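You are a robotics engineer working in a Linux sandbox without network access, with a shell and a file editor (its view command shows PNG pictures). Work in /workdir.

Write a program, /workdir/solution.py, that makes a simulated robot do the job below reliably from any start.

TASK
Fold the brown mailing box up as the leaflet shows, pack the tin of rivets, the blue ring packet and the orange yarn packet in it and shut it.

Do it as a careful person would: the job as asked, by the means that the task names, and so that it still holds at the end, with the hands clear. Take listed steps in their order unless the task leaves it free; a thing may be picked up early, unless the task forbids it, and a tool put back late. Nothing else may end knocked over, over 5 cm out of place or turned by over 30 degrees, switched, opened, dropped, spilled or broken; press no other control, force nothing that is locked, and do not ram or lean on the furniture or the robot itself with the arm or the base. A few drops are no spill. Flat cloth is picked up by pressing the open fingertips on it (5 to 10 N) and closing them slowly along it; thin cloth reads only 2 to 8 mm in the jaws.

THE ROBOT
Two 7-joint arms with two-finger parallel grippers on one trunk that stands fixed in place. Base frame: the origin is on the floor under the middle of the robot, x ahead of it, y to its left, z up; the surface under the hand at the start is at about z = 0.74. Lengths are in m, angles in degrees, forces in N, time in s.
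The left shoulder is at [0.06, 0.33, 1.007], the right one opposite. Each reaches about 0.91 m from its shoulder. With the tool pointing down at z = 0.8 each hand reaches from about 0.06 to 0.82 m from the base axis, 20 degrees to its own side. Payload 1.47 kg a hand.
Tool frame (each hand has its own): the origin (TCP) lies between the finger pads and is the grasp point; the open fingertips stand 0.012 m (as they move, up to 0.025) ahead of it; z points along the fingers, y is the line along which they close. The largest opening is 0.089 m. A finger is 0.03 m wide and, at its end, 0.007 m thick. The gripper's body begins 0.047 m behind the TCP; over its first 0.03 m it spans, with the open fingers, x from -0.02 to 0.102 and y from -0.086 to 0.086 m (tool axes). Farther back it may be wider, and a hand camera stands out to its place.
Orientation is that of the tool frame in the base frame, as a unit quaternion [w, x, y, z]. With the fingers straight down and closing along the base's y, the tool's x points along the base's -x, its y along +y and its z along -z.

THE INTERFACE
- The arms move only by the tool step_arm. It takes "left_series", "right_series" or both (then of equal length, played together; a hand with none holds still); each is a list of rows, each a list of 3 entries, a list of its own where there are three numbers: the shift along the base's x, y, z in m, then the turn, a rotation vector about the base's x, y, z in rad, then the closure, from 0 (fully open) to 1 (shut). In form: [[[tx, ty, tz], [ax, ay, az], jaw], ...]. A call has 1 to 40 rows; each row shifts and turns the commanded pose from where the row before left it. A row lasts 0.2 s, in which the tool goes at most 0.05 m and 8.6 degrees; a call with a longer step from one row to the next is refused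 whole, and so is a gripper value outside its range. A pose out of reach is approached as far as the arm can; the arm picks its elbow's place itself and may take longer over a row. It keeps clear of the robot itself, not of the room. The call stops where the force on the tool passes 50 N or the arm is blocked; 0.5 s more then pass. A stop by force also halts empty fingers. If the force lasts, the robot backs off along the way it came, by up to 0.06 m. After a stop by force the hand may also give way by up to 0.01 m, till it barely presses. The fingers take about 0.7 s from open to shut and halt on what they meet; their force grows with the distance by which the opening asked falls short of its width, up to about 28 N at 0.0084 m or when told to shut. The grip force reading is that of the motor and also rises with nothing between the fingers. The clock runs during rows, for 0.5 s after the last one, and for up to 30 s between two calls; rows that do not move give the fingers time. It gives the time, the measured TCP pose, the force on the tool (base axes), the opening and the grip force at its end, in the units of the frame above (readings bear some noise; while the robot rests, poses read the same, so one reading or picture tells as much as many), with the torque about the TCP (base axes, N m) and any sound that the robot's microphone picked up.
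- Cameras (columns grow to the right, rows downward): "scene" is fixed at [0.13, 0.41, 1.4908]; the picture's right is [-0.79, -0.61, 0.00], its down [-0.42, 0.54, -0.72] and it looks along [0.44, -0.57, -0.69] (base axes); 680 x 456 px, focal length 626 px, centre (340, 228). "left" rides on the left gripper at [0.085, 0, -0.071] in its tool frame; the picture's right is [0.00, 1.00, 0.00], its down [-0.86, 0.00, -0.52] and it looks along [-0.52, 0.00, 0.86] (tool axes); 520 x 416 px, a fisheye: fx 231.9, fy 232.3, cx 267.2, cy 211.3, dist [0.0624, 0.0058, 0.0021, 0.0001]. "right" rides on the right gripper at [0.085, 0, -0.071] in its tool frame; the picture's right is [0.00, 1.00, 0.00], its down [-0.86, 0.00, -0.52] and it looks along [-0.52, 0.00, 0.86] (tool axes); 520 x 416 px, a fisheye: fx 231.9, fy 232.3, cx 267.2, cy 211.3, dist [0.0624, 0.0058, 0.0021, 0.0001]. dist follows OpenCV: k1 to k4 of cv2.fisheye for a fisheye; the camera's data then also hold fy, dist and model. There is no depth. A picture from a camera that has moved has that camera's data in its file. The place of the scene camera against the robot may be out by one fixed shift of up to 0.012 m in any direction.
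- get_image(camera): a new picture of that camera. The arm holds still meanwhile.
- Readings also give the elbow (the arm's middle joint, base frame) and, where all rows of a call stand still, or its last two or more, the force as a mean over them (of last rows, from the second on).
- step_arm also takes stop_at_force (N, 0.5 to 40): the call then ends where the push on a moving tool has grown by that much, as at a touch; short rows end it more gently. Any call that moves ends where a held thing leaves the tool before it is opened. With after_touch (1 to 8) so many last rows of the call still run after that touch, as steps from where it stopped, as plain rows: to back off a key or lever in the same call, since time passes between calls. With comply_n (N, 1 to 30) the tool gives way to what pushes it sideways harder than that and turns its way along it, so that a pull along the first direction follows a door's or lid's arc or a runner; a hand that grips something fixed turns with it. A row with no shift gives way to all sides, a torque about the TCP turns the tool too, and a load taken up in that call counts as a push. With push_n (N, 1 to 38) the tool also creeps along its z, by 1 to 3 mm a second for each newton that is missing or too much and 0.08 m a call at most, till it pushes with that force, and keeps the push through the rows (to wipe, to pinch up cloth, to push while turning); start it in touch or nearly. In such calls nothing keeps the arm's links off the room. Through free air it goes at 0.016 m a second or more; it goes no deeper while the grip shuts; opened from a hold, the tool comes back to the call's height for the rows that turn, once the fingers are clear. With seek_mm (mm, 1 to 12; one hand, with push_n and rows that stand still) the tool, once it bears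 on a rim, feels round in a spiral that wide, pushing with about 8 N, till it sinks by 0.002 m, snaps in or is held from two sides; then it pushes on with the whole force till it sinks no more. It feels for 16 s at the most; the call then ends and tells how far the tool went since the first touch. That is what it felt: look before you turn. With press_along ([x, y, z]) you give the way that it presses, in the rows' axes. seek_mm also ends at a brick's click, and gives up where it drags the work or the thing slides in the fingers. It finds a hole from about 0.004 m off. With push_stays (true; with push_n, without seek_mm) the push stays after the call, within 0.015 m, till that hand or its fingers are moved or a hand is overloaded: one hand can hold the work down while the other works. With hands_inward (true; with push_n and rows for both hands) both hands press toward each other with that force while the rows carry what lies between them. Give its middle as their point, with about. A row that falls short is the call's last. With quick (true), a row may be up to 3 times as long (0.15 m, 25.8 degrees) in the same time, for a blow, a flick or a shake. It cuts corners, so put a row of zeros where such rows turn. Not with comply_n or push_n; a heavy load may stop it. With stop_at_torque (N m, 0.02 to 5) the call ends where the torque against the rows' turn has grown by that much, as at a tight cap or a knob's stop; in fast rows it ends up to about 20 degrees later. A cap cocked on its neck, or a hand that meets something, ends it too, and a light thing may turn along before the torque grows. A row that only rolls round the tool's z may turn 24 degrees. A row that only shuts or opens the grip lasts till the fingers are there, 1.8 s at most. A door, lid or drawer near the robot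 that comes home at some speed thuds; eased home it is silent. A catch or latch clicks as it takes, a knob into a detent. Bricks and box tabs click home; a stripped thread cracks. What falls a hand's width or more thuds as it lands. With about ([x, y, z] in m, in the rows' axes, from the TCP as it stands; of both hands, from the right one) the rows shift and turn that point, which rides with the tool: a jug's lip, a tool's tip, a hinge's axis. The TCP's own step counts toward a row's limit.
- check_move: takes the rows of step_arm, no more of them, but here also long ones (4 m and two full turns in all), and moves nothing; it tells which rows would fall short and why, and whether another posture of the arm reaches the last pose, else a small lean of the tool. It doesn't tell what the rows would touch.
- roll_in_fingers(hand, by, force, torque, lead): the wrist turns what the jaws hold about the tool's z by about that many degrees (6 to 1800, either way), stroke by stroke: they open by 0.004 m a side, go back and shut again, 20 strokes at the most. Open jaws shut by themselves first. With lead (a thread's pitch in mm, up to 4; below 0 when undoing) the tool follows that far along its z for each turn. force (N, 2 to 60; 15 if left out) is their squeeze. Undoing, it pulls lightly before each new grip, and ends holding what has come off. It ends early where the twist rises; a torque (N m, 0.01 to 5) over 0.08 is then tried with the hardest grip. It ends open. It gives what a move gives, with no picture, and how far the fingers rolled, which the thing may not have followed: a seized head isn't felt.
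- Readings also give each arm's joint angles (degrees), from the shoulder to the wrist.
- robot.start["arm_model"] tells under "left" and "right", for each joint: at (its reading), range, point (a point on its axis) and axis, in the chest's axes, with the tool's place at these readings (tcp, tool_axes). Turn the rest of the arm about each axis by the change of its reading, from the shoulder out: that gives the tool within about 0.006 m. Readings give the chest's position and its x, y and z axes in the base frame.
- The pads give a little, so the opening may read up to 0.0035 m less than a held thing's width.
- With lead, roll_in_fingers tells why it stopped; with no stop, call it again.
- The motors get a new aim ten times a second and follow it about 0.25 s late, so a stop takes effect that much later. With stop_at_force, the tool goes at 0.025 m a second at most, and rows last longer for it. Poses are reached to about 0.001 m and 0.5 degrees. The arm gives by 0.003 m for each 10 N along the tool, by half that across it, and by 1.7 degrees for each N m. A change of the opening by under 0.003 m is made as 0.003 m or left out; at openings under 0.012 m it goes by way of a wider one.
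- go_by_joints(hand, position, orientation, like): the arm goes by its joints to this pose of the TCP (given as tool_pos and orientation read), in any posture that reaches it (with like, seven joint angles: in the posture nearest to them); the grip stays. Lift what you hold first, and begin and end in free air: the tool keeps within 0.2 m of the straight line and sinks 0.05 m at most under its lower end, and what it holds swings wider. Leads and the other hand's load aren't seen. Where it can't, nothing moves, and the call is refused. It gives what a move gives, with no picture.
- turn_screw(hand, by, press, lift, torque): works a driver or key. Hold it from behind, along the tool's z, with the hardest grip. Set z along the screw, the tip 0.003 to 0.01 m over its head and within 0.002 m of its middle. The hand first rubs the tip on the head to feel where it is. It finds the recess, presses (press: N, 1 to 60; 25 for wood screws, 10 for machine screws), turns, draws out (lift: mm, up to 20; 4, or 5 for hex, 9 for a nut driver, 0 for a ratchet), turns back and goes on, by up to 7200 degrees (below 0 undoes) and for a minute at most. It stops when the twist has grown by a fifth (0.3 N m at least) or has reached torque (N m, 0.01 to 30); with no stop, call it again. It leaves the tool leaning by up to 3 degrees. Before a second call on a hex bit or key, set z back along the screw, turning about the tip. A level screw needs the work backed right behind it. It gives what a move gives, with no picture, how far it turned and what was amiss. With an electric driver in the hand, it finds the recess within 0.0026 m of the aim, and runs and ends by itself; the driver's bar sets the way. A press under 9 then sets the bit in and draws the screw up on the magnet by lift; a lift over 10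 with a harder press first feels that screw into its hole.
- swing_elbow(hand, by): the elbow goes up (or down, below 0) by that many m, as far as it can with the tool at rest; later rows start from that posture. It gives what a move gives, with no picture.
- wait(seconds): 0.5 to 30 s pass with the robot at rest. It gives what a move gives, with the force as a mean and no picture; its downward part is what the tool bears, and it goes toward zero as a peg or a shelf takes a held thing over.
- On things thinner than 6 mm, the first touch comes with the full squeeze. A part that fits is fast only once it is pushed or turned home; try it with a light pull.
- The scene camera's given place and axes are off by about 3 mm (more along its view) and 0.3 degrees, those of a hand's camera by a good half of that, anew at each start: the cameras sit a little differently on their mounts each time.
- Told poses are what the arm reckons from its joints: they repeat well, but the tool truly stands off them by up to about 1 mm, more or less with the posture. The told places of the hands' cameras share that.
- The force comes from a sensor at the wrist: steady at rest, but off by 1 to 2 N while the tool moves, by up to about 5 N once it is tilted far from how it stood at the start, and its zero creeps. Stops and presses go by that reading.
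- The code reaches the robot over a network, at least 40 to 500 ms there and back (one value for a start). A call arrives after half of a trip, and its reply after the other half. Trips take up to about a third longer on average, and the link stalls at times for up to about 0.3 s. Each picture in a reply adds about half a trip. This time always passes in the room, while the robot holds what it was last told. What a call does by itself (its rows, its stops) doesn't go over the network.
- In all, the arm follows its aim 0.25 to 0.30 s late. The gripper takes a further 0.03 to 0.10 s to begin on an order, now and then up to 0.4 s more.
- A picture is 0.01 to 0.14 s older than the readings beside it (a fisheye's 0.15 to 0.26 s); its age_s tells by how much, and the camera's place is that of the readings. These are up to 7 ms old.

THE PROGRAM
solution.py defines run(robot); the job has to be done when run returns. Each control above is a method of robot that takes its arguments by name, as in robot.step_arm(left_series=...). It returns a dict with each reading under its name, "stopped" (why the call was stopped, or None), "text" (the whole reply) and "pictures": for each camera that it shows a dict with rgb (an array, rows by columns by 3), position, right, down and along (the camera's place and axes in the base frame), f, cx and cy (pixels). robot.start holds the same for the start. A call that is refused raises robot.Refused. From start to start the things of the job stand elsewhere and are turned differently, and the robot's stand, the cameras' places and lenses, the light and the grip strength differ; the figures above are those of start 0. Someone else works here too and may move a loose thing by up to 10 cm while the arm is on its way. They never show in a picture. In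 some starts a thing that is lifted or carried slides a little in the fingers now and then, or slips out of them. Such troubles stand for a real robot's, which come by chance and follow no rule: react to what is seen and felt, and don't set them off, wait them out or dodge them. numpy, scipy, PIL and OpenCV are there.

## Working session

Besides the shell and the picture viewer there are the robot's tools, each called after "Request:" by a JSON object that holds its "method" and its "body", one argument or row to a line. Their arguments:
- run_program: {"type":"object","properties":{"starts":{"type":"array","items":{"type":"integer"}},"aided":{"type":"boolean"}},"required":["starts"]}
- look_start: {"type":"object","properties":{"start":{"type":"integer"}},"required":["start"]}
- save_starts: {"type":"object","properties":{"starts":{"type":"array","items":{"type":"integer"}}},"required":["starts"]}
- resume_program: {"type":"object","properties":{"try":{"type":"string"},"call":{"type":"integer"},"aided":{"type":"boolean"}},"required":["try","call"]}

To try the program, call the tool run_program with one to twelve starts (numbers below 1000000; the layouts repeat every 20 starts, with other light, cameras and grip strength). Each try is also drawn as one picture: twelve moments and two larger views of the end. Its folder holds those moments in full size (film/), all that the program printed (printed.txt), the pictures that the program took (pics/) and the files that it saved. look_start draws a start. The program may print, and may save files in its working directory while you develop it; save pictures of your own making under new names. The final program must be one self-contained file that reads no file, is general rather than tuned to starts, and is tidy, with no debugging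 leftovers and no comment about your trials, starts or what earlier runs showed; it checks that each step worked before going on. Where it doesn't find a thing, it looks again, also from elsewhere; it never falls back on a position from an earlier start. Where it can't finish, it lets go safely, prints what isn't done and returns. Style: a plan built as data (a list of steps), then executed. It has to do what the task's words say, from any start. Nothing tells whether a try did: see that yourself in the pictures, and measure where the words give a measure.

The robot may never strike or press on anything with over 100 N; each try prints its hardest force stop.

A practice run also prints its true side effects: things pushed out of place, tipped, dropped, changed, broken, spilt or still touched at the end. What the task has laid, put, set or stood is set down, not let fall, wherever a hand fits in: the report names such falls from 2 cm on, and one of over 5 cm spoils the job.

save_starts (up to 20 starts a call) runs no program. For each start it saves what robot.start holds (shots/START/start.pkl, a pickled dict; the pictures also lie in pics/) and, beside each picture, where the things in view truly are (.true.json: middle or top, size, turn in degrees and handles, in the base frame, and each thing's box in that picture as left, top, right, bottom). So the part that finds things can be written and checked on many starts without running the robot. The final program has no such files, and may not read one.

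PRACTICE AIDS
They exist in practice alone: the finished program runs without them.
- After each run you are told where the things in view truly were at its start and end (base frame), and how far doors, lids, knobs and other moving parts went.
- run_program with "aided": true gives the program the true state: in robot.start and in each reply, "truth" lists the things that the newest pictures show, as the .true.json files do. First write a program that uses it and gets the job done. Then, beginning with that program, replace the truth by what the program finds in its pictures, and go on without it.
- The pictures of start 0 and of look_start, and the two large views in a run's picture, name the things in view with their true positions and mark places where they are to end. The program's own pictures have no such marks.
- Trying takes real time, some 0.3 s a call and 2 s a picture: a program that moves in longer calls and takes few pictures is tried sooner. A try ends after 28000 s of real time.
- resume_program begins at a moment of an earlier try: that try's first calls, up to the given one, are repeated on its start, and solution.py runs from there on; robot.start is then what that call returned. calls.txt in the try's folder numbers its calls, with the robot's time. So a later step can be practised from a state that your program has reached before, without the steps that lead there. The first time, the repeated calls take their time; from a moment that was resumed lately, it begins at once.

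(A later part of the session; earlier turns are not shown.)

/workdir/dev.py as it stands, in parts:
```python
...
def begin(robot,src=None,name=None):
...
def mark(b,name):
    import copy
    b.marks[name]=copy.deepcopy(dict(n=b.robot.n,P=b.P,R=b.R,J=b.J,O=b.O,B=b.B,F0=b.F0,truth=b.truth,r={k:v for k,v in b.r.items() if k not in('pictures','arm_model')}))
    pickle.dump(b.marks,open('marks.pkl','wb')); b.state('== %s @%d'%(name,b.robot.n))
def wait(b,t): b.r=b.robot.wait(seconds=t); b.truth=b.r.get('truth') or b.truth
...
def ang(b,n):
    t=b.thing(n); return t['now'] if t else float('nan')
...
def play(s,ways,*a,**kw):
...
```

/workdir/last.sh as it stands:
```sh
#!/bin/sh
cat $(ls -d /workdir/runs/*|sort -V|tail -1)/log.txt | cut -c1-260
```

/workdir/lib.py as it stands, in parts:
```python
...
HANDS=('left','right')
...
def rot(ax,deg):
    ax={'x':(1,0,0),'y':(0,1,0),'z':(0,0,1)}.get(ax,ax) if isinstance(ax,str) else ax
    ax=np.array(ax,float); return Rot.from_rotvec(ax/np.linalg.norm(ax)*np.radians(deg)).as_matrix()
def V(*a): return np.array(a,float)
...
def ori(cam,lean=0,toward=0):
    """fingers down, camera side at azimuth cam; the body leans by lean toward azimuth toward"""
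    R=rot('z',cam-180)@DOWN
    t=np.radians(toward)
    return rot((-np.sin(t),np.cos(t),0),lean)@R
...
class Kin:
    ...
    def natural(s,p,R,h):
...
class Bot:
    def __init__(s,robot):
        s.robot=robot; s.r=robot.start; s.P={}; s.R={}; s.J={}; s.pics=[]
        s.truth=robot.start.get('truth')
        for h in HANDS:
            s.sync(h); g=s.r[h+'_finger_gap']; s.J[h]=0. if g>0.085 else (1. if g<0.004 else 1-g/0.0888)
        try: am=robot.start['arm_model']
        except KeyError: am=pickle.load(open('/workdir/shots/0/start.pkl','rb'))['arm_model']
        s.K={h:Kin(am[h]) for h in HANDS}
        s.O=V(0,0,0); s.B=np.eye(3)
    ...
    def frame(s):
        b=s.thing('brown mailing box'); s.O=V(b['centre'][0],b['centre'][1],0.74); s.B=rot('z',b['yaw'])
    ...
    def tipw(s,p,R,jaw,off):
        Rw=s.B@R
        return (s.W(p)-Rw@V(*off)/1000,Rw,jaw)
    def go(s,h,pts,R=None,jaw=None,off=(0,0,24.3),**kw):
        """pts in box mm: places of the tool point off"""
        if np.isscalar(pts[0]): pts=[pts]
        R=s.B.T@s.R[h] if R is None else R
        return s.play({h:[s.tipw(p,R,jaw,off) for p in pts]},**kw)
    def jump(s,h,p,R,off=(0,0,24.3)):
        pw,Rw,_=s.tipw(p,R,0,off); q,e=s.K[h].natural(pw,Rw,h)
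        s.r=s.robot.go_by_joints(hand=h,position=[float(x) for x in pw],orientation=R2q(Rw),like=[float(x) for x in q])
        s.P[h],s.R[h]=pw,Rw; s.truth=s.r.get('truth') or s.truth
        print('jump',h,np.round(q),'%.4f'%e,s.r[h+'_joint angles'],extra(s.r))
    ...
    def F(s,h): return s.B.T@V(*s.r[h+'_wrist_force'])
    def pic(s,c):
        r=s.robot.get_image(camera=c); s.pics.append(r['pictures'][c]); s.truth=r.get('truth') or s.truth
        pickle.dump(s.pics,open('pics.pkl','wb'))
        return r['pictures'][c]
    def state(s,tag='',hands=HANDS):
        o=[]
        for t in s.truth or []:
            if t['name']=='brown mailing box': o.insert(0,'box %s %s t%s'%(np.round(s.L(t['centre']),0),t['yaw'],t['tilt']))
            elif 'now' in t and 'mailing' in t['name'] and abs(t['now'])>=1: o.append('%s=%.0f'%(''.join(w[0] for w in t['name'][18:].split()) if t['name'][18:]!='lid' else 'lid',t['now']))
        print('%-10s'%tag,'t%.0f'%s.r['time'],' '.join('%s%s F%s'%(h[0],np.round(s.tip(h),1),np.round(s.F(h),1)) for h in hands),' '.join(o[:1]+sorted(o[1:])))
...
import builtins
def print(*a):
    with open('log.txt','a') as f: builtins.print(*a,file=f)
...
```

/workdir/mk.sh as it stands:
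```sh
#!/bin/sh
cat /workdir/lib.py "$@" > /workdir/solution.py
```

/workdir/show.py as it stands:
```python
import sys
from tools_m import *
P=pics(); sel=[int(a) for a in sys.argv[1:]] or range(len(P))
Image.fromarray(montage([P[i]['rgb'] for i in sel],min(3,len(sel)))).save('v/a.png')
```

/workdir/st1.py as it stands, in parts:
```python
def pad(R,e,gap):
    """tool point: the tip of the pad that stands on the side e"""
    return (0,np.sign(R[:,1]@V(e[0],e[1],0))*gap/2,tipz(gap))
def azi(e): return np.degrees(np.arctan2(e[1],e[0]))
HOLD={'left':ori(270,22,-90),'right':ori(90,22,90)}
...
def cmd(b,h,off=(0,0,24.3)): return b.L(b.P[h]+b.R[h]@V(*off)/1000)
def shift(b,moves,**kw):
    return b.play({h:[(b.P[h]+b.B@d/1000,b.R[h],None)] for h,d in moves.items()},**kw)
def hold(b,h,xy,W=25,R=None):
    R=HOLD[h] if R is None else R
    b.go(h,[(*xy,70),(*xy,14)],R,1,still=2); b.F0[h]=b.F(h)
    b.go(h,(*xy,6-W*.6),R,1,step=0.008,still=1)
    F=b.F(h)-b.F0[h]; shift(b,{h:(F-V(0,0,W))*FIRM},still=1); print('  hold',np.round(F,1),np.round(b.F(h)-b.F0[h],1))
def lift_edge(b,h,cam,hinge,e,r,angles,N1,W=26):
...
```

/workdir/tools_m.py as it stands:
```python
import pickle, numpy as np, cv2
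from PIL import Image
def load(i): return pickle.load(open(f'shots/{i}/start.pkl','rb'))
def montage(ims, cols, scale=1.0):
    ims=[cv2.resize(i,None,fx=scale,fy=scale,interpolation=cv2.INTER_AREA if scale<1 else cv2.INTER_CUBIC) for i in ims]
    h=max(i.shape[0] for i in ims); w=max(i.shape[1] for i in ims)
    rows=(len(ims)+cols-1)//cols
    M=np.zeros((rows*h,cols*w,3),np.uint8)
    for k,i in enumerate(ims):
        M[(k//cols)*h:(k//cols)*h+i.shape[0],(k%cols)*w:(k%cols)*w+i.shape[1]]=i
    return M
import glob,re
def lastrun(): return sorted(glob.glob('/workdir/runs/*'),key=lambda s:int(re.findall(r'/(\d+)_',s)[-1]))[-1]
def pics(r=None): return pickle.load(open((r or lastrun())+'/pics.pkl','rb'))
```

Request:
{"method": "resume_program", "body": {
  "try": "033_start14",
  "call": 149,
  "aided": true
}}

```text
start 14: the program ran to its end; ended at 416 s after 18 calls; force stops 0; side effects: spares box lid is still touched; picture: runs/034_start14/film.png
truly, at the start (base frame, m): brown mailing box middle [0.496, -0.154, 0.741], turned -180.0 degrees; tin of rivets middle [0.502, 0.196, 0.754], turned -89.0 degrees; brown mailing box inside top [0.496, -0.156, 0.743], turned -180.0 degrees; blue ring packet middle [0.582, 0.197, 0.754], turned -89.0 degrees; orange yarn packet middle [0.66, 0.198, 0.754], turned -89.0 degrees; brown mailing box right side middle [0.397, -0.155, 0.741], turned to -0.0 degrees (shut 90.0, open 0.0); brown mailing box right back ear middle [0.398, -0.253, 0.741], turned to 0.0 degrees (shut 90.0, open 0.0); brown mailing box back wall middle [0.497, -0.253, 0.741], turned to -0.0 degrees (shut 90.0, open 0.0); brown mailing box right front ear middle [0.396, -0.053, 0.741], turned to -0.0 degrees (shut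 90.0, open 0.0); brown mailing box front wall middle [0.496, -0.055, 0.741], turned to -0.0 degrees (shut 90.0, open 0.0); brown mailing box wall top middle [0.495, -0.029, 0.741], turned to -0.0 degrees (shut 90.0, open 0.0); brown mailing box left side middle [0.595, -0.153, 0.741], turned to -0.0 degrees (shut 90.0, open 0.0); brown mailing box right lid wing middle [0.408, -0.351, 0.741], turned to 0.0 degrees (shut 90.0, open 0.0); brown mailing box inner wall middle [0.495, -0.003, 0.741], turned to 0.0 degrees (shut 90.0, open 0.0); brown mailing box left back ear middle [0.596, -0.252, 0.741], turned to 0.0 degrees (shut 90.0, open 0.0); brown mailing box lid middle [0.497, -0.347, 0.741], turned to 0.0 degrees (shut 90.0, open 0.0)
truly, at the end (base frame, m): brown mailing box middle [0.5, -0.07, 0.742], turned -179.0 degrees; tin of rivets middle [0.502, 0.196, 0.754], turned -89.0 degrees; brown mailing box inside top [0.5, -0.072, 0.743], turned -179.0 degrees; blue ring packet middle [0.582, 0.197, 0.754], turned -89.0 degrees; orange yarn packet middle [0.66, 0.198, 0.754], turned -89.0 degrees; brown mailing box right lid wing middle [0.433, -0.267, 0.758], turned to 99.2 degrees (shut 90.0, open 0.0); brown mailing box lid middle [0.502, -0.264, 0.741], turned to 0.1 degrees (shut 90.0, open 0.0); brown mailing box back wall middle [0.501, -0.17, 0.741], turned to -0.1 degrees (shut 90.0, open 0.0); brown mailing box left back ear middle [0.552, -0.148, 0.764], turned to 77.9 degrees (shut 90.0, open 0.0); brown mailing box right back ear middle [0.449, -0.149, 0.764], turned to 78.4 degrees (shut 90.0, open 0.0); brown mailing box left lid wing middle [0.591, -0.265, 0.742], turned to 0.3 degrees (shut 90.0, open 0.0); brown mailing box lid flap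 middle [0.503, -0.353, 0.742], turned to 0.1 degrees (shut 90.0, open 0.0); brown mailing box left side middle [0.576, -0.069, 0.764], turned to 89.2 degrees (shut 90.0, open 0.0); brown mailing box right side middle [0.423, -0.071, 0.764], turned to 89.2 degrees (shut 90.0, open 0.0); brown mailing box inner wall middle [0.499, -0.001, 0.764], turned to 88.6 degrees (shut 90.0, open 0.0); brown mailing box wall top middle [0.499, 0.003, 0.787], turned to 90.5 degrees (shut 90.0, open 0.0)
truly, parts that move: brown mailing box right side turns from 90 (shut) to 0 (open) degrees: -0 at the start, -0 to 89.3 on the way, 89.2 at the end; brown mailing box right back ear turns from 90 (shut) to 0 (open) degrees: 0 at the start, 0 to 78.9 on the way, 78.4 at the end; brown mailing box back wall turns from 90 (shut) to 0 (open) degrees: -0 at the start, -0.2 to -0 on the way, -0.1 at the end; brown mailing box right front ear turns from 90 (shut) to 0 (open) degrees: -0 at the start, -0 to 89.6 on the way, 89.6 at the end; brown mailing box front wall turns from 90 (shut) to 0 (open) degrees: -0 at the start, -0 to 89.4 on the way, 89.4 at the end; brown mailing box wall top turns from 90 (shut) to 0 (open) degrees: -0 at the start, -0 to 90.6 on the way, 90.5 at the end; brown mailing box left side turns from 90 (shut) to 0 (open) degrees: -0 at the start, -0 to 89.3 on the way, 89.2 at the end; brown mailing box right lid wing turns from 90 (shut) to 0 (open) degrees: 0 at the start, 0 to 165 on the way, 99.2 at the end
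```

```bash
cd /workdir; ./last.sh | sed 's/iw=.*rbe=[0-9]* //'; python3 show.py
```

```text
under      t342 r[ 70.4 221.3  12.9] F[ 1.3 -0.1 -0.3] box [ 1. -0.  2.] -179.0 t0 rlw=22 rs=89 wt=90
f15 g63    t343 r[ 69.8 221.4  15.4] F[ 0.4  1.  -0.8] box [ 1. -0.  2.] -179.0 t0 rlw=26 rs=89 wt=90
f30 g63    t345 r[ 67.1 222.1  22.2] F[ 2.1  0.9 -0.8] box [ 1. -0.  2.] -179.0 t0 rlw=35 rs=89 wt=90
f50 g64    t346 r[ 62.6 222.8  29. ] F[4.2 2.1 0.4] box [ 1. -0.  2.] -179.0 t0 rlw=47 rs=89 wt=90
f70 g64    t348 r[ 53.4 222.5  33. ] F[4.  0.3 0.8] box [ 1. -0.  2.] -179.0 t0 rlw=64 rs=89 wt=90
f90 g64    t349 r[ 43.5 222.3  34. ] F[4.2 0.6 2.2] box [ 1. -0.  2.] -179.0 t0 rlw=82 rs=89 wt=90
f110 g64   t350 r[ 32.4 222.1  31.7] F[3.7 0.7 1.5] box [ 1. -0.  2.] -179.0 t0 rlw=104 rs=89 wt=90
f125 g63   t351 r[ 25.2 221.9  29.2] F[2.5 1.  4. ] box [ 1. -0.  2.] -179.0 t0 rlw=119 rs=89 wt=90
f135 g63   t353 r[ 20.4 222.1  26.5] F[1.8 0.8 3.8] box [ 1. -0.  2.] -179.0 t0 rlw=130 rs=89 wt=90
f145 g63   t354 r[ 17.  221.9  22.8] F[1.2 0.6 4.4] box [ 1. -0.  2.] -179.0 t0 rlw=141 rs=89 wt=90
f155 g63   t355 r[ 13.6 221.8  18.7] F[1.3 1.1 3.6] box [ 1. -0.  2.] -179.0 t0 rlw=152 rs=89 wt=90
f165 g63   t356 r[ 11.5 222.   14.2] F[0.6 0.9 4. ] box [ 1. -0.  2.] -179.0 t0 rlw=162 rs=89 wt=90
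free       t359 r[ 56.9 221.5  32.1] F[-0.4  0.2  0. ] box [ 1. -0.  2.] -179.0 t0 rlw=84 rs=89 wt=90
held       t392 r[ 12.4 222.   12.8] F[1.4 0.3 3. ] box [ 1. -0.  2.] -179.0 t0 rlw=165 rs=89 wt=90
free       t395 r[ 56.2 221.6  31.4] F[-0.8  0.2  0. ] box [ 1. -0.  2.] -179.0 t0 rlw=99 rs=89 wt=90
later      t416 l[ -1.3 169.9   7.5] F[-4.  -1.1 25.8] r[ 56.  221.5  31.4] F[-0.6  0.1 -0.1] box [ 1. -0.  2.] -179.0 t0 rlw=99 rs=89 wt=90
== wing1 @166 t416 l[ -1.3 169.9   7.5] F[-4.  -1.1 25.8] r[ 56.  221.5  31.4] F[-0.6  0.1 -0.1] box [ 1. -0.  2.] -179.0 t0 rlw=99 rs=89 wt=90
```

```bash
cd /workdir
cat > st4.py <<'EOF'
def tow(b,d):
    R=ori(180)
    b.go('left',[(0,-50,90),(0,-50,18),(0,-62-d,18)],R,1,step=0.02); b.go('left',[(0,-50-d,18),(0,-50-d,90)],R,1); b.pic('left'); b.state('towed'); b.frame()
def arc(b,h,cam,hinge,e,rho,fs,gap=62,lean=(22,12),**kw):
    e=V(*e,0); w=[]
    for f in fs:
        R=ori(cam,np.interp(f,(50,110),lean),azi(e)); a=np.radians(f)
        w.append(b.tipw(V(*hinge,1.5)+e*(rho*np.cos(a)+1.5*np.sin(a))+V(0,0,rho*np.sin(a)-1.5*np.cos(a)),R,1-gap/88.8,pad(R,e,gap)))
    b.play({h:w},**kw)
def fold(b,cam,H,H2,e,r,over,pause,gap=62):
    E=V(*e,0); z=V(0,0,1)
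    R,off,jaw=lift_edge(b,'right',cam,H,e,r,(1,6,13,22,32,42),15)
    Fh=b.F('left')-b.F0['left']; c=cmd(b,'right',off)
    shift(b,{'right':V(*H,8)+E*(r+7)-c,'left':(Fh-V(0,0,20))*FIRM},step=0.005); b.state('lifted'); b.frame()
    R=ori(cam,22,azi(E)); off=pad(R,E,gap); rho=r-10
    b.go('right',[V(*H2,5)+E*(r+8),V(*H2,5)+E*rho],R,1-gap/88.8,off=off,step=0.01)
    arc(b,'right',cam,H2,e,rho,np.linspace(15,over,9),gap,step=0.007); wait(b,pause); b.state('held')
    arc(b,'right',cam,H2,e,rho,np.linspace(over,45,5)[1:],gap,step=0.012)
    b.go('right',V(*H2,110)+E*(r+8),R,off=off); b.state('free'); b.frame()
EOF
cat > e1.py <<'EOF'
def run(robot):
    b=begin(robot,'034','wing1'); b.frame()
    b.go('right',[(65,222,45),(65,222,100),(-70,222,100)],ori(90))
    fold(b,90,(-71,198),(-71,222),(-1,0),38.5,165,8); mark(b,'wing2')
    b.go('right',(-35,290,110),ori(180,5,90))
    b.go('left',[(0,168,30),(20,175,30)]); hold(b,'left',(20,175),26)
    fold(b,180,(-35,264),(-35,264),(0,1),37,120,2,gap=34); mark(b,'flap')
    b.go('left',(0,170,140)); b.pic('left'); b.pic('right'); mark(b,'flat')
EOF
./mk.sh dev.py st1.py st2.py st3.py st4.py e1.py
```

```text
(no output)
```

Request:
{"method": "resume_program", "body": {
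  "try": "034_start14",
  "call": 166,
  "aided": true
}}

```text
start 14: the program ran to its end; ended at 476 s after 37 calls; force stops 0; side effects: none; picture: runs/035_start14/film.png
truly, at the start (base frame, m): brown mailing box middle [0.496, -0.154, 0.741], turned -180.0 degrees; tin of rivets middle [0.502, 0.196, 0.754], turned -89.0 degrees; brown mailing box inside top [0.496, -0.156, 0.743], turned -180.0 degrees; blue ring packet middle [0.582, 0.197, 0.754], turned -89.0 degrees; orange yarn packet middle [0.66, 0.198, 0.754], turned -89.0 degrees; brown mailing box right side middle [0.397, -0.155, 0.741], turned to -0.0 degrees (shut 90.0, open 0.0); brown mailing box right back ear middle [0.398, -0.253, 0.741], turned to 0.0 degrees (shut 90.0, open 0.0); brown mailing box back wall middle [0.497, -0.253, 0.741], turned to -0.0 degrees (shut 90.0, open 0.0); brown mailing box right front ear middle [0.396, -0.053, 0.741], turned to -0.0 degrees (shut 90.0, open 0.0); brown mailing box front wall middle [0.496, -0.055, 0.741], turned to -0.0 degrees (shut 90.0, open 0.0); brown mailing box wall top middle [0.495, -0.029, 0.741], turned to -0.0 degrees (shut 90.0, open 0.0); brown mailing box left side middle [0.595, -0.153, 0.741], turned to -0.0 degrees (shut 90.0, open 0.0); brown mailing box right lid wing middle [0.408, -0.351, 0.741], turned to 0.0 degrees (shut 90.0, open 0.0); brown mailing box inner wall middle [0.495, -0.003, 0.741], turned to 0.0 degrees (shut 90.0, open 0.0); brown mailing box left back ear middle [0.596, -0.252, 0.741], turned to 0.0 degrees (shut 90.0, open 0.0); brown mailing box lid middle [0.497, -0.347, 0.741], turned to 0.0 degrees (shut 90.0, open 0.0)
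truly, at the end (base frame, m): brown mailing box middle [0.503, -0.069, 0.742], turned 177.0 degrees; tin of rivets middle [0.502, 0.196, 0.754], turned -89.0 degrees; brown mailing box inside top [0.503, -0.071, 0.743], turned 177.0 degrees; blue ring packet middle [0.582, 0.197, 0.754], turned -89.0 degrees; orange yarn packet middle [0.66, 0.198, 0.754], turned -89.0 degrees; brown mailing box lid flap middle [0.489, -0.341, 0.758], turned to 65.0 degrees (shut 90.0, open 0.0); brown mailing box lid middle [0.493, -0.262, 0.741], turned to 0.0 degrees (shut 90.0, open 0.0); brown mailing box right lid wing middle [0.423, -0.261, 0.758], turned to 99.1 degrees (shut 90.0, open 0.0); brown mailing box left lid wing middle [0.575, -0.269, 0.755], turned to 53.7 degrees (shut 90.0, open 0.0); brown mailing box left back ear middle [0.551, -0.15, 0.764], turned to 77.8 degrees (shut 90.0, open 0.0); brown mailing box right back ear middle [0.447, -0.144, 0.764], turned to 78.4 degrees (shut 90.0, open 0.0); brown mailing box back wall middle [0.498, -0.168, 0.742], turned to -0.0 degrees (shut 90.0, open 0.0); brown mailing box left side middle [0.58, -0.073, 0.764], turned to 89.2 degrees (shut 90.0, open 0.0); brown mailing box right side middle [0.427, -0.065, 0.764], turned to 89.2 degrees (shut 90.0, open 0.0); brown mailing box wall top middle [0.507, 0.005, 0.787], turned to 90.4 degrees (shut 90.0, open 0.0); brown mailing box inner wall middle [0.507, 0.001, 0.764], turned to 88.7 degrees (shut 90.0, open 0.0)
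truly, parts that move: brown mailing box right side turns from 90 (shut) to 0 (open) degrees: -0 at the start, -0 to 89.2 on the way, 89.2 at the end; brown mailing box right back ear turns from 90 (shut) to 0 (open) degrees: 0 at the start, 0 to 78.5 on the way, 78.4 at the end; brown mailing box back wall turns from 90 (shut) to 0 (open) degrees: -0 at the start, -0.2 to -0 on the way, -0 at the end; brown mailing box right front ear turns from 90 (shut) to 0 (open) degrees: -0 at the start, -0 to -0 on the way, -0 at the end; brown mailing box front wall turns from 90 (shut) to 0 (open) degrees: -0 at the start, -0 to -0 on the way, -0 at the end; brown mailing box wall top turns from 90 (shut) to 0 (open) degrees: -0 at the start, -0 to 90.4 on the way, 90.4 at the end; brown mailing box left side turns from 90 (shut) to 0 (open) degrees: -0 at the start, -0 to 89.2 on the way, 89.2 at the end; brown mailing box right lid wing turns from 90 (shut) to 0 (open) degrees: 0 at the start, 0 to 165 on the way, 99.1 at the end
```

```bash
cd /workdir; ./last.sh | sed 's/iw=88 //;s/lbe=[0-9]* //;s/ls=89 //;s/rs=89 //;s/rbe=[0-9]* //;s/wt=9[01]//'; python3 show.py
```

```text
  lift a0.0 [-106.2  197.7    0.8] [-5.6 -1.3  2.9] N5.6 T-2.9 [ 1. -0.] -179.0 89.2 89.2 nan [-3.1 -2.1 26.5] cl29
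  lift a3.1 [-102.9  199.5    2.9] [-14.    0.9  -0.4] N13.9 T1.2 [1. 1.] -180.0 89.2 89.2 nan [ 5.5 -4.  28.6] cl25
  lift a5.9 [-102.6  199.5    4.7] [-14.7   0.9  -0.4] N14.6 T1.9 [1. 1.] -180.0 89.2 89.2 nan [ 7.  -2.3 27.4] cl26
  lift a13.6 [-100.9  199.4    9.8] [-15.8  -0.3  -1.1] N15.1 T4.8 [1. 1.] -180.0 89.2 89.2 nan [10.  -1.8 28. ] cl27
  lift a22.0 [-98.8 199.6  15.2] [-14.3   0.2   1. ] N13.6 T4.4 [1. 1.] -180.0 89.2 89.2 nan [ 9.7  0.  26.4] cl27
  lift a32.7 [-95.3 199.3  21.6] [-13.7   0.1   3.3] N13.3 T4.6 [1. 1.] -180.0 89.2 89.2 nan [10.3 -0.7 25.2] cl26
  lift a43.4 [-90.5 199.5  27.3] [-12.    0.6   6. ] N12.8 T3.9 [1. 1.] -180.0 89.2 89.2 nan [11.6 -0.9 26.9] cl26
lifted     t430 l[  2.6 170.8   7.7] F[ 2.4  7.6 19.1] r[-85.2 197.9   6.1] F[-0.6  0.   0.1] box [1. 1. 2.] -180.0 t0 llw=21 rlw=99 rs=89
   NOTE ['right hand out of reach, approached as far as the arm can: row 2 (row 2: joint 6 at its end (1 is at the shoulder); short by 0.009 m and 6.0 degrees)']
   NOTE ['right hand out of reach, approached as far as the arm can: row 1 (row 1: joint 6 at its end (1 is at the shoulder); short by 0.005 m and 3.0 degrees)']
held       t441 l[ -1.1 169.4   7.6] F[ 2.4  6.4 19.4] r[-86.3 204.7   8.9] F[-0.7 -0.2 -0.1] box [0. 0. 2.] -180.0 t0 llw=21 rlw=99 rs=89
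   NOTE ['right hand out of reach, approached as far as the arm can: row 11 (row 11: joint 6 at its end (1 is at the shoulder); short by 0.007 m and 2.0 degrees)']
   NOTE ['right hand out of reach, approached as far as the arm can: row 1 (row 1: joint 6 at its end (1 is at the shoulder); short by 0.028 m and 1.0 degrees)']
free       t444 l[  2.7 169.1   7.6] F[ 7.7  3.3 22.3] r[-50.6 222.5  35.9] F[-0.9 -0.5 -0.4] box [-6.  0.  2.] 176.0 t0 llw=63 rlw=99 rs=89
== wing2 @181 t444 l[ -3.1 169.3   7.6] F[ 7.5  3.8 22.3] r[-60.  218.8  35.9] F[-0.9 -0.6 -0.4] box [0. 0. 2.] 176.0 t0 llw=63 rlw=99 rs=89
  hold [ 5.5 -5.2 19. ] [ 1.7 -1.5 20.1]
  lift a0.1 [-36.1 300.    0.8] [-0.6  7.3  1.6] N7.3 T-1.6 [-2. -0.] 177.0 89.2 89.2 nan [ 1.7 -1.4 20.2] cl36
  lift a0.7 [-36.5 298.8   1.3] [-0.1 14.3  0. ] N14.3 T0.2 [-2. -0.] 177.0 89.2 89.2 nan [  5.7 -10.4  26.8] cl28
  lift a6.6 [-36.6 298.6   5.1] [-1.7 14.1  0. ] N14.0 T1.6 [-2. -0.] 177.0 89.2 89.2 nan [ 3.1 -9.9 24.9] cl29
  lift a14.1 [-37.2 296.9   9.8] [ 1.1 14.2  0.1] N13.8 T3.4 [-1. -1.] 177.0 89.2 89.2 nan [  1.5 -11.   25.9] cl30
  lift a25.8 [-37.6 294.2  16.9] [-0.6 14.3  2.8] N14.1 T3.7 [-1. -1.] 177.0 89.2 89.2 nan [  1.1 -11.5  25.8] cl29
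  lift a33.7 [-37.5 291.2  21.3] [ 1.2 14.6  5.9] N15.4 T3.2 [-1. -1.] 177.0 89.2 89.2 nan [  1.  -11.5  25.8] cl27
  lift a45.4 [-37.3 286.   27.1] [-0.9 12.5  8.5] N14.8 T2.9 [-1. -1.] 177.0 89.2 89.2 nan [-0.6 -9.9 24.8] cl24
lifted     t464 l[ 15.9 178.1   7.4] F[-4.2 -1.5 19.6] r[-35.3 275.6   6.7] F[-0.6 -0.2  0.3] box [-1. -1.  2.] 177.0 t0 lf=20 llw=54 rlw=99 rs=89
held       t472 l[ 20.2 178.8   7.4] F[-3.9 -1.5 19.5] r[-36.2 235.2  30. ] F[-1.2  2.4  1.2] box [1. 0. 2.] 177.0 t0 lf=118 llw=54 rlw=99 rs=89
free       t474 l[ 20.2 178.8   7.4] F[-3.8 -1.7 19.6] r[-36.3 292.7 117.3] F[-0.8 -0.6 -0.5] box [1. 0. 2.] 177.0 t0 lf=65 llw=54 rlw=99 rs=89
== flap @200 t474 l[ 19.2 178.8   7.4] F[-3.8 -1.7 19.6] r[-37.3 292.6 117.3] F[-0.8 -0.6 -0.5] box [0. 0. 2.] 177.0 t0 lf=65 llw=54 rlw=99 rs=89
== flat @203 t476 l[ -0.7 170.7 141.1] F[ 0.1  0.7 -0.7] r[-37.3 292.8 116.7] F[-0.8 -0.4 -0.4] box [ 2. -1.  2.] 177.0 t0 iw=89 lf=65 llw=54 rlw=99 
```

```bash
cd /workdir; python3 - <<'EOF'
import pickle,numpy as np
exec(open('lib.py').read().replace("def print(*a):","def print_(*a):"))
am=pickle.load(open('shots/0/start.pkl','rb'))['arm_model']
for h in HANDS: print(h,am[h]['range'])
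K={h:Kin(am[h]) for h in HANDS}
B=rot('z',180)
for y in (-0.15,-0.29):
  for x in (0.28,0.35,0.42,0.5,0.58,0.66):
    o=[]
    for lean in (-25,0,10,15,20,25,30):
        R=B@ori(90,lean,180); p=V(x,y,0.745)-R@V(0,0,0.021)
        q,e=K['right'].natural(p,R,'right'); o.append('%d:%s'%(lean,'j6=%.0f j4=%.0f'%(q[5],q[3]) if e<5e-4 else 'X%.3f'%e))
    print(y,x,' | '.join(o))
EOF
```

```text
left [[-175.0, 175.0], [-116.0, 118.0], [-175.0, 175.0], [-3.0, 181.0], [-175.0, 175.0], [-95.0, 178.0], [-175.0, 175.0]]
right [[-175.0, 175.0], [-116.0, 118.0], [-175.0, 175.0], [-3.0, 181.0], [-175.0, 175.0], [-95.0, 178.0], [-175.0, 175.0]]
-0.15 0.28 -25:j6=15 j4=170 | 0:j6=21 j4=167 | 10:j6=32 j4=159 | 15:j6=38 j4=155 | 20:j6=44 j4=151 | 25:j6=49 j4=146 | 30:j6=55 j4=142
-0.15 0.35 -25:j6=12 j4=159 | 0:j6=23 j4=156 | 10:j6=36 j4=147 | 15:j6=42 j4=143 | 20:j6=48 j4=138 | 25:j6=54 j4=133 | 30:j6=60 j4=129
-0.15 0.42 -25:j6=8 j4=149 | 0:j6=26 j4=143 | 10:j6=40 j4=134 | 15:j6=47 j4=129 | 20:j6=53 j4=124 | 25:j6=60 j4=119 | 30:j6=66 j4=113
-0.15 0.5 -25:j6=-6 j4=145 | 0:j6=32 j4=127 | 10:j6=47 j4=117 | 15:j6=54 j4=111 | 20:j6=61 j4=105 | 25:j6=68 j4=99 | 30:j6=75 j4=92
-0.15 0.58 -25:j6=-1 j4=132 | 0:j6=39 j4=109 | 10:j6=55 j4=97 | 15:j6=63 j4=90 | 20:j6=71 j4=82 | 25:j6=80 j4=73 | 30:j6=89 j4=62
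-0.15 0.66 -25:j6=7 j4=114 | 0:j6=49 j4=87 | 10:j6=67 j4=70 | 15:j6=77 j4=58 | 20:j6=91 j4=38 | 25:X0.016 | 30:X0.034
-0.29 0.28 -25:X0.003 | 0:j6=22 j4=178 | 10:j6=34 j4=169 | 15:j6=39 j4=165 | 20:j6=44 j4=160 | 25:j6=49 j4=155 | 30:j6=54 j4=151
-0.29 0.35 -25:j6=2 j4=160 | 0:j6=21 j4=165 | 10:j6=35 j4=156 | 15:j6=41 j4=151 | 20:j6=47 j4=146 | 25:j6=53 j4=141 | 30:j6=59 j4=136
-0.29 0.42 -25:j6=-22 j4=170 | 0:j6=24 j4=151 | 10:j6=38 j4=142 | 15:j6=45 j4=137 | 20:j6=52 j4=131 | 25:j6=58 j4=126 | 30:j6=65 j4=120
-0.29 0.5 -25:j6=-14 j4=155 | 0:j6=29 j4=135 | 10:j6=44 j4=124 | 15:j6=52 j4=119 | 20:j6=59 j4=113 | 25:j6=66 j4=106 | 30:j6=73 j4=100
-0.29 0.58 -25:j6=-7 j4=139 | 0:j6=36 j4=117 | 10:j6=52 j4=104 | 15:j6=60 j4=97 | 20:j6=68 j4=90 | 25:j6=77 j4=82 | 30:j6=85 j4=73
-0.29 0.66 -25:j6=2 j4=122 | 0:j6=45 j4=95 | 10:j6=63 j4=79 | 15:j6=73 j4=69 | 20:j6=83 j4=56 | 25:j6=98 j4=35 | 30:X0.017
```

```bash
cd /workdir
cat >> st4.py <<'EOF'
def refold(b,cam,H2,e,r,over,pause,gap=62,f0=30):
    E=V(*e,0); R=ori(cam,22,azi(E)); off=pad(R,E,gap); rho=r-10
    b.go('right',[V(*H2,90)+E*(r+8),V(*H2,8)+E*(r+8)],R,1-gap/88.8,off=off)
    arc(b,'right',cam,H2,e,rho,np.linspace(f0,over,9),gap,step=0.007); wait(b,pause); b.state('held')
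    arc(b,'right',cam,H2,e,rho,np.linspace(over,45,5)[1:],gap,step=0.012)
    b.go('right',V(*H2,110)+E*(r+8),R,off=off); b.state('free'); b.frame()
EOF
cat > e1.py <<'EOF'
def run(robot):
    b=begin(robot,'035','flat'); b.frame(); print(b.r['right_joint angles'],b.r['left_joint angles'])
    b.jump('right',(-80,230,130),ori(90,22,180))
    hold(b,'left',(0,168),22)
    refold(b,90,(-71,222),(-1,0),38.5,165,8); print(b.r['right_joint angles'])
    b.go('right',(0,300,130),ori(180,5,90))
    b.go('left',[(0,168,120),(0,0,120)]); b.pic('left'); b.frame(); mark(b,'wings')
    hold(b,'left',(0,-20),22)
    # raise the lid with the pad behind the flap
    gap=40; e=V(0,1,0)
    def at(a,lean):
        R=ori(180,lean,90); a=np.radians(a); p=V(0,76.5,1.5)+187*V(0,np.cos(a),np.sin(a))
        return p,R
    R=ori(180,15,90); off=pad(R,e,gap)
    b.go('right',[(0,292,60),(0,292,6),(0,268,6)],R,1-gap/88.8,off=off,step=0.02); b.state('behind')
    b.go('right',cmd(b,'right',off),R,1,off=off,still=3); b.state('pinch %.1f'%(b.r['right_finger_gap']*1000))
    b.pic('right')
EOF
./mk.sh dev.py st1.py st2.py st3.py st4.py e1.py
```

```text
(no output)
```

```bash
cd /workdir; cat >> st4.py <<'EOF'
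def yz(c,r,a,x=0): a=np.radians(a); return V(x,c[0]+r*np.cos(a),c[1]+r*np.sin(a))
def raise_by_flap(b):
    R=ori(180,25,90)
    def at(a,lean,j):
        R=ori(180,lean,90); return b.tipw(yz((76.5,1.5),187.5,a)-R[:,2]*9,R,j,(0,0,24.3))
    p=at(0,25,.55); b.play({'right':[(p[0]-p[1][:,2]*0.06,p[1],.55),p]},still=1); b.play({'right':[at(0,25,1)]},still=4); b.state('pinch %.1f'%(b.r['right_finger_gap']*1000))
    b.play({'right':[at(a,25-a*.8,1) for a in range(10,71,10)]},step=0.02,still=1); b.state('raised')
    b.play({'right':[at(a,25-a*.8,1) for a in (55,40,30)]},step=0.03,still=1); b.state('back')
    p=at(30,1,.4); b.play({'right':[p]},still=3); b.play({'right':[(p[0]-p[1][:,2]*0.07,p[1],.4)]}); b.state('free')
def lidpt(psi,s):
    """point on the lid's outer face"""
    a=np.radians(psi); n=V(0,np.sin(a),-np.cos(a))*1.5
    return (yz((76.5,1.5),45.5+s,psi) if psi<90 else yz((76.5,47),s,psi))+n
def push_lid(b,pts,**kw):
    w=[]
    for psi,s,lean in pts:
        R=ori(90,lean,90); w.append(b.tipw(lidpt(psi,s),R,1,(-15,0,24)))
    b.play({'right':w},**kw)
EOF
cat > e1.py <<'EOF'
def run(robot):
    b=begin(robot,'035','flat'); b.frame(); print(b.r['right_joint angles'],b.r['left_joint angles'])
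    b.jump('right',(-80,230,130),ori(90,22,180))
    hold(b,'left',(0,168),22)
    refold(b,90,(-71,222),(-1,0),38.5,165,8); print(b.r['right_joint angles'])
    b.go('right',(0,300,130),ori(180,5,90))
    b.go('left',[(0,168,120),(0,0,120)]); b.pic('left'); b.frame(); mark(b,'wings')
    hold(b,'left',(0,-25),18)
    raise_by_flap(b)
    b.go('left',[(0,-25,90),(0,-110,90)]); b.pic('left'); b.pic('scene'); b.frame(); mark(b,'raised')
EOF
./mk.sh dev.py st1.py st2.py st3.py st4.py e1.py
```

```text
(no output)
```

Request:
{"method": "resume_program", "body": {
  "try": "035_start14",
  "call": 203,
  "aided": true
}}

```text
start 14: the program ran to its end; ended at 531 s after 24 calls; force stops 0; side effects: none; picture: runs/036_start14/film.png
truly, at the start (base frame, m): brown mailing box middle [0.496, -0.154, 0.741], turned -180.0 degrees; tin of rivets middle [0.502, 0.196, 0.754], turned -89.0 degrees; brown mailing box inside top [0.496, -0.156, 0.743], turned -180.0 degrees; blue ring packet middle [0.582, 0.197, 0.754], turned -89.0 degrees; orange yarn packet middle [0.66, 0.198, 0.754], turned -89.0 degrees; brown mailing box right side middle [0.397, -0.155, 0.741], turned to -0.0 degrees (shut 90.0, open 0.0); brown mailing box right back ear middle [0.398, -0.253, 0.741], turned to 0.0 degrees (shut 90.0, open 0.0); brown mailing box back wall middle [0.497, -0.253, 0.741], turned to -0.0 degrees (shut 90.0, open 0.0); brown mailing box right front ear middle [0.396, -0.053, 0.741], turned to -0.0 degrees (shut 90.0, open 0.0); brown mailing box front wall middle [0.496, -0.055, 0.741], turned to -0.0 degrees (shut 90.0, open 0.0); brown mailing box wall top middle [0.495, -0.029, 0.741], turned to -0.0 degrees (shut 90.0, open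 0.0); brown mailing box left side middle [0.595, -0.153, 0.741], turned to -0.0 degrees (shut 90.0, open 0.0); brown mailing box right lid wing middle [0.408, -0.351, 0.741], turned to 0.0 degrees (shut 90.0, open 0.0); brown mailing box inner wall middle [0.495, -0.003, 0.741], turned to 0.0 degrees (shut 90.0, open 0.0); brown mailing box left back ear middle [0.596, -0.252, 0.741], turned to 0.0 degrees (shut 90.0, open 0.0); brown mailing box lid middle [0.497, -0.347, 0.741], turned to 0.0 degrees (shut 90.0, open 0.0)
truly, at the end (base frame, m): brown mailing box middle [0.505, -0.07, 0.741], turned 177.0 degrees; tin of rivets middle [0.502, 0.196, 0.754], turned -89.0 degrees; brown mailing box inside top [0.505, -0.071, 0.743], turned 177.0 degrees; blue ring packet middle [0.582, 0.197, 0.754], turned -89.0 degrees; brown mailing box wall top middle [0.509, 0.004, 0.787], turned to 90.3 degrees (shut 90.0, open 0.0); brown mailing box front wall middle [0.509, 0.007, 0.764], turned to 89.3 degrees (shut 90.0, open 0.0); brown mailing box inner wall middle [0.509, 0.0, 0.764], turned to 88.8 degrees (shut 90.0, open 0.0); brown mailing box left front ear middle [0.557, 0.001, 0.764], turned to 89.6 degrees (shut 90.0, open 0.0); brown mailing box lid flap middle [0.492, -0.324, 0.824], turned to 53.1 degrees (shut 90.0, open 0.0); brown mailing box left side middle [0.582, -0.074, 0.764], turned to 89.1 degrees (shut 90.0, open 0.0); brown mailing box right side middle [0.428, -0.066, 0.764], turned to 89.1 degrees (shut 90.0, open 0.0); brown mailing box lid middle [0.495, -0.256, 0.775], turned to 20.6 degrees (shut 90.0, open 0.0); brown mailing box left lid wing middle [0.566, -0.255, 0.792], turned to 94.5 degrees (shut 90.0, open 0.0); brown mailing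 box right lid wing middle [0.426, -0.248, 0.792], turned to 99.1 degrees (shut 90.0, open 0.0); small picking board middle [0.582, 0.197, 0.743], turned -89.0 degrees; brown mailing box left back ear middle [0.553, -0.151, 0.764], turned to 78.5 degrees (shut 90.0, open 0.0)
truly, parts that move: brown mailing box right side turns from 90 (shut) to 0 (open) degrees: -0 at the start, -0 to 89.2 on the way, 89.1 at the end; brown mailing box right back ear turns from 90 (shut) to 0 (open) degrees: 0 at the start, 0 to 79.3 on the way, 79.1 at the end; brown mailing box back wall turns from 90 (shut) to 0 (open) degrees: -0 at the start, -0.2 to 4.8 on the way, 4.8 at the end; brown mailing box right front ear turns from 90 (shut) to 0 (open) degrees: -0 at the start, -0 to -0 on the way, -0 at the end; brown mailing box front wall turns from 90 (shut) to 0 (open) degrees: -0 at the start, -0 to 89.3 on the way, 89.3 at the end; brown mailing box wall top turns from 90 (shut) to 0 (open) degrees: -0 at the start, -0 to 90.4 on the way, 90.3 at the end; brown mailing box left side turns from 90 (shut) to 0 (open) degrees: -0 at the start, -0 to 89.2 on the way, 89.1 at the end; brown mailing box right lid wing turns from 90 (shut) to 0 (open) degrees: 0 at the start, 0 to 99.2 on the way, 99.1 at the end
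```

```bash
cd /workdir; cat > last.sh <<'EOF'
#!/bin/sh
cat $(ls -d /workdir/runs/*|sort -V|tail -1)/log.txt | sed -E 's/ iw=(88|89)//;s/ wt=9[01]//;s/ [lr]fe=(89|90)//g;s/ [lr]s=89//g;s/ [lr]be=7[89]//g;s/ fw=(89|90)//' | cut -c1-260
EOF
./last.sh; python3 show.py
```

```text
[-55.3, 60.8, 75.5, 84.8, 141.7, -71.2, -159.5] [49.9, 40.7, -2.7, 74.7, 22.6, 51.1, 121.9]
jump right [ 0. 32.  2. 84.  1. 86. 95.] 0.0001 [1.0, 32.3, 1.4, 83.1, 1.2, 86.8, 94.8] []
  hold [ 2.5 -3.1 15.7] [ 2.2 -1.5 17.5]
held       t501 l[ -3.3 171.9   7.6] F[ 2.2 -0.8 17.1] r[-14.5 221.8  15.8] F[-3.5  0.2  2. ] box [-2.  2.  2.] 177.0 t0 lf=65 llw=159 rlw=99
free       t505 l[ -3.3 171.9   7.6] F[ 2.  -0.2 16.7] r[-86.9 222.1 117.7] F[-0.8 -0.8 -0.5] box [-2.  2.  2.] 177.0 t0 lf=65 llw=94 rlw=99
[2.7, 34.2, 0.0, 82.2, 2.3, 85.5, 95.2]
== wings @215 t511 l[ -0.9   3.5 120.9] F[ 0.2  0.4 -0.2] r[ -0.4 300.  130.6] F[-0.4 -0.5  0.1] box [0. 0. 2.] 177.0 t0 lf=65 llw=94 rlw=99
  hold [ 5.8 -3.6 18.5] [ 1.2  0.6 14.8]
pinch 2.9  t520 l[ -3.2 -22.7   7.6] F[ 1.1  0.7 15. ] r[ -0.3 268.4  10.8] F[-0.6  2.1 -0.2] box [-1. -0.  1.] 177.0 t0 lf=65 llw=94 rlw=99
raised     t524 l[ -3.3 -22.5  11.6] F[ 3.5 -1.3 21.6] r[ -0.4 135.8 185.5] F[-3.4  0.  -4.4] box [-1. -0.  9.] 176.0 t6 lf=40 lid=54 llw=94 rlw=99
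back       t526 l[ -3.3 -22.1   7.8] F[ 0.1  1.2 14.8] r[ -1.4 236.3 105.6] F[-1.6 -3.3 -2.1] box [-2.  1.  1.] 177.0 t0 lf=52 lid=24 llw=94 rlw=99
free       t529 l[ -3.2 -22.1   7.8] F[-0.4  1.6 13.7] r[ -0.3 239.6 173.9] F[-0.3 -0.2 -0.4] box [-2.  1.  1.] 177.0 t0 bw=5 lf=53 lid=21 rlw=99
== raised @227 t531 l[  -1.2 -108.5   91.3] F[ 0.3  0.9 -0.4] r[ -0.8 238.6 174.8] F[-0.8 -0.4 -0.2] box [0. 0. 1.] 177.0 t0 lf=53 lid=21 llw=94 rlw=99
```

```bash
cd /workdir
cat >> st4.py <<'EOF'
def tilted(p,t):
    c=V(0,76.5,1.5); return c+rot('x',-t)@(V(*p)-c)
def tilt_tray(b):
    R=ori(270,20,-90); off=(-15,0,24)
    b.go('left',[(0,-90,90),(0,-90,22)],R,1,off=off,still=1)
    for t in (0,10,25,40,55,70,82,92):
        k=np.interp(t,(0,90),(10,8))
        b.go('left',tilted((0,-78+k,22),t),ori(270,np.interp(t,(40,92),(20,5)),-90),off=off,step=0.012,still=1); b.state('tilt%d'%t)
    wait(b,8); b.state('held')
    b.go('left',[tilted((0,-78+8,22),t) for t in (80,65,50,40)],R,off=off,step=0.02); b.state('back')
    b.go('left',tilted((0,-110,22),40),R,off=off); b.state('free')
EOF
cat > e1.py <<'EOF'
def run(robot):
    b=begin(robot,'036','wings'); b.frame()
    b.go('left',(0,-90,120),ori(270,20,-90))
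    b.go('right',(0,200,130),HOLD['right'],1)
    hold(b,'right',(0,150),22)
    tilt_tray(b); b.pic('left')
    b.go('right',[(0,150,130),(0,300,170)]); b.pic('left'); b.pic('scene'); mark(b,'tilted')
    R=ori(270,10,-90)
    t=ang(b,'back wall'); t=35 if np.isnan(t) else t
    b.go('left',[tilted((0,-73,75),t)]+[tilted((0,-73,47),a) for a in np.linspace(t,0,4)],R,step=0.02,still=1); b.state('down')
    b.go('left',(0,-73,110),still=3); b.pic('left'); b.pic('scene'); mark(b,'down')
EOF
./mk.sh dev.py st1.py st2.py st3.py st4.py e1.py
```

```text
(no output)
```

Request:
{"method": "resume_program", "body": {
  "try": "036_start14",
  "call": 215,
  "aided": true
}}

```text
start 14: the program ran to its end; ended at 554 s after 25 calls; force stops 0; side effects: none; picture: runs/037_start14/film.png
truly, at the start (base frame, m): brown mailing box middle [0.496, -0.154, 0.741], turned -180.0 degrees; tin of rivets middle [0.502, 0.196, 0.754], turned -89.0 degrees; brown mailing box inside top [0.496, -0.156, 0.743], turned -180.0 degrees; blue ring packet middle [0.582, 0.197, 0.754], turned -89.0 degrees; orange yarn packet middle [0.66, 0.198, 0.754], turned -89.0 degrees; brown mailing box right side middle [0.397, -0.155, 0.741], turned to -0.0 degrees (shut 90.0, open 0.0); brown mailing box right back ear middle [0.398, -0.253, 0.741], turned to 0.0 degrees (shut 90.0, open 0.0); brown mailing box back wall middle [0.497, -0.253, 0.741], turned to -0.0 degrees (shut 90.0, open 0.0); brown mailing box right front ear middle [0.396, -0.053, 0.741], turned to -0.0 degrees (shut 90.0, open 0.0); brown mailing box front wall middle [0.496, -0.055, 0.741], turned to -0.0 degrees (shut 90.0, open 0.0); brown mailing box wall top middle [0.495, -0.029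, 0.741], turned to -0.0 degrees (shut 90.0, open 0.0); brown mailing box left side middle [0.595, -0.153, 0.741], turned to -0.0 degrees (shut 90.0, open 0.0); brown mailing box right lid wing middle [0.408, -0.351, 0.741], turned to 0.0 degrees (shut 90.0, open 0.0); brown mailing box inner wall middle [0.495, -0.003, 0.741], turned to 0.0 degrees (shut 90.0, open 0.0); brown mailing box left back ear middle [0.596, -0.252, 0.741], turned to 0.0 degrees (shut 90.0, open 0.0); brown mailing box lid middle [0.497, -0.347, 0.741], turned to 0.0 degrees (shut 90.0, open 0.0)
truly, at the end (base frame, m): brown mailing box middle [0.508, -0.08, 0.741], turned 176.0 degrees; tin of rivets middle [0.502, 0.196, 0.754], turned -89.0 degrees; brown mailing box inside top [0.508, -0.081, 0.743], turned 176.0 degrees; blue ring packet middle [0.582, 0.197, 0.754], turned -89.0 degrees; orange yarn packet middle [0.66, 0.198, 0.754], turned -89.0 degrees; brown mailing box wall top middle [0.514, -0.006, 0.787], turned to 83.6 degrees (shut 90.0, open 0.0); brown mailing box lid flap middle [0.492, -0.292, 0.883], turned to 64.9 degrees (shut 90.0, open 0.0); brown mailing box inner wall middle [0.514, -0.01, 0.765], turned to 95.5 degrees (shut 90.0, open 0.0); brown mailing box front wall middle [0.514, -0.003, 0.764], turned to 89.4 degrees (shut 90.0, open 0.0); brown mailing box right side middle [0.432, -0.074, 0.764], turned to 88.8 degrees (shut 90.0, open 0.0); brown mailing box left side middle [0.585, -0.086, 0.764], turned to 88.8 degrees (shut 90.0, open 0.0); brown mailing box lid middle [0.496, -0.244, 0.818], turned to 0.2 degrees (shut 90.0, open 0.0); brown mailing box left lid wing middle [0.566, -0.24, 0.833], turned to 95.3 degrees (shut 90.0, open 0.0);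 brown mailing box right lid wing middle [0.427, -0.229, 0.833], turned to 99.1 degrees (shut 90.0, open 0.0); brown mailing box right back ear middle [0.451, -0.151, 0.764], turned to 84.6 degrees (shut 90.0, open 0.0); brown mailing box left back ear middle [0.554, -0.159, 0.764], turned to 84.6 degrees (shut 90.0, open 0.0)
truly, parts that move: brown mailing box right side turns from 90 (shut) to 0 (open) degrees: -0 at the start, -0 to 89.3 on the way, 88.8 at the end; brown mailing box right back ear turns from 90 (shut) to 0 (open) degrees: 0 at the start, 0 to 90 on the way, 84.6 at the end; brown mailing box back wall turns from 90 (shut) to 0 (open) degrees: -0 at the start, -0.1 to 90.5 on the way, 41.1 at the end; brown mailing box right front ear turns from 90 (shut) to 0 (open) degrees: -0 at the start, -0 to -0 on the way, -0 at the end; brown mailing box front wall turns from 90 (shut) to 0 (open) degrees: -0 at the start, -0 to 90.6 on the way, 89.4 at the end; brown mailing box wall top turns from 90 (shut) to 0 (open) degrees: -0 at the start, -0 to 90.4 on the way, 83.6 at the end; brown mailing box left side turns from 90 (shut) to 0 (open) degrees: -0 at the start, -0 to 89.2 on the way, 88.8 at the end; brown mailing box right lid wing turns from 90 (shut) to 0 (open) degrees: 0 at the start, 0 to 99.1 on the way, 99.1 at the end
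```

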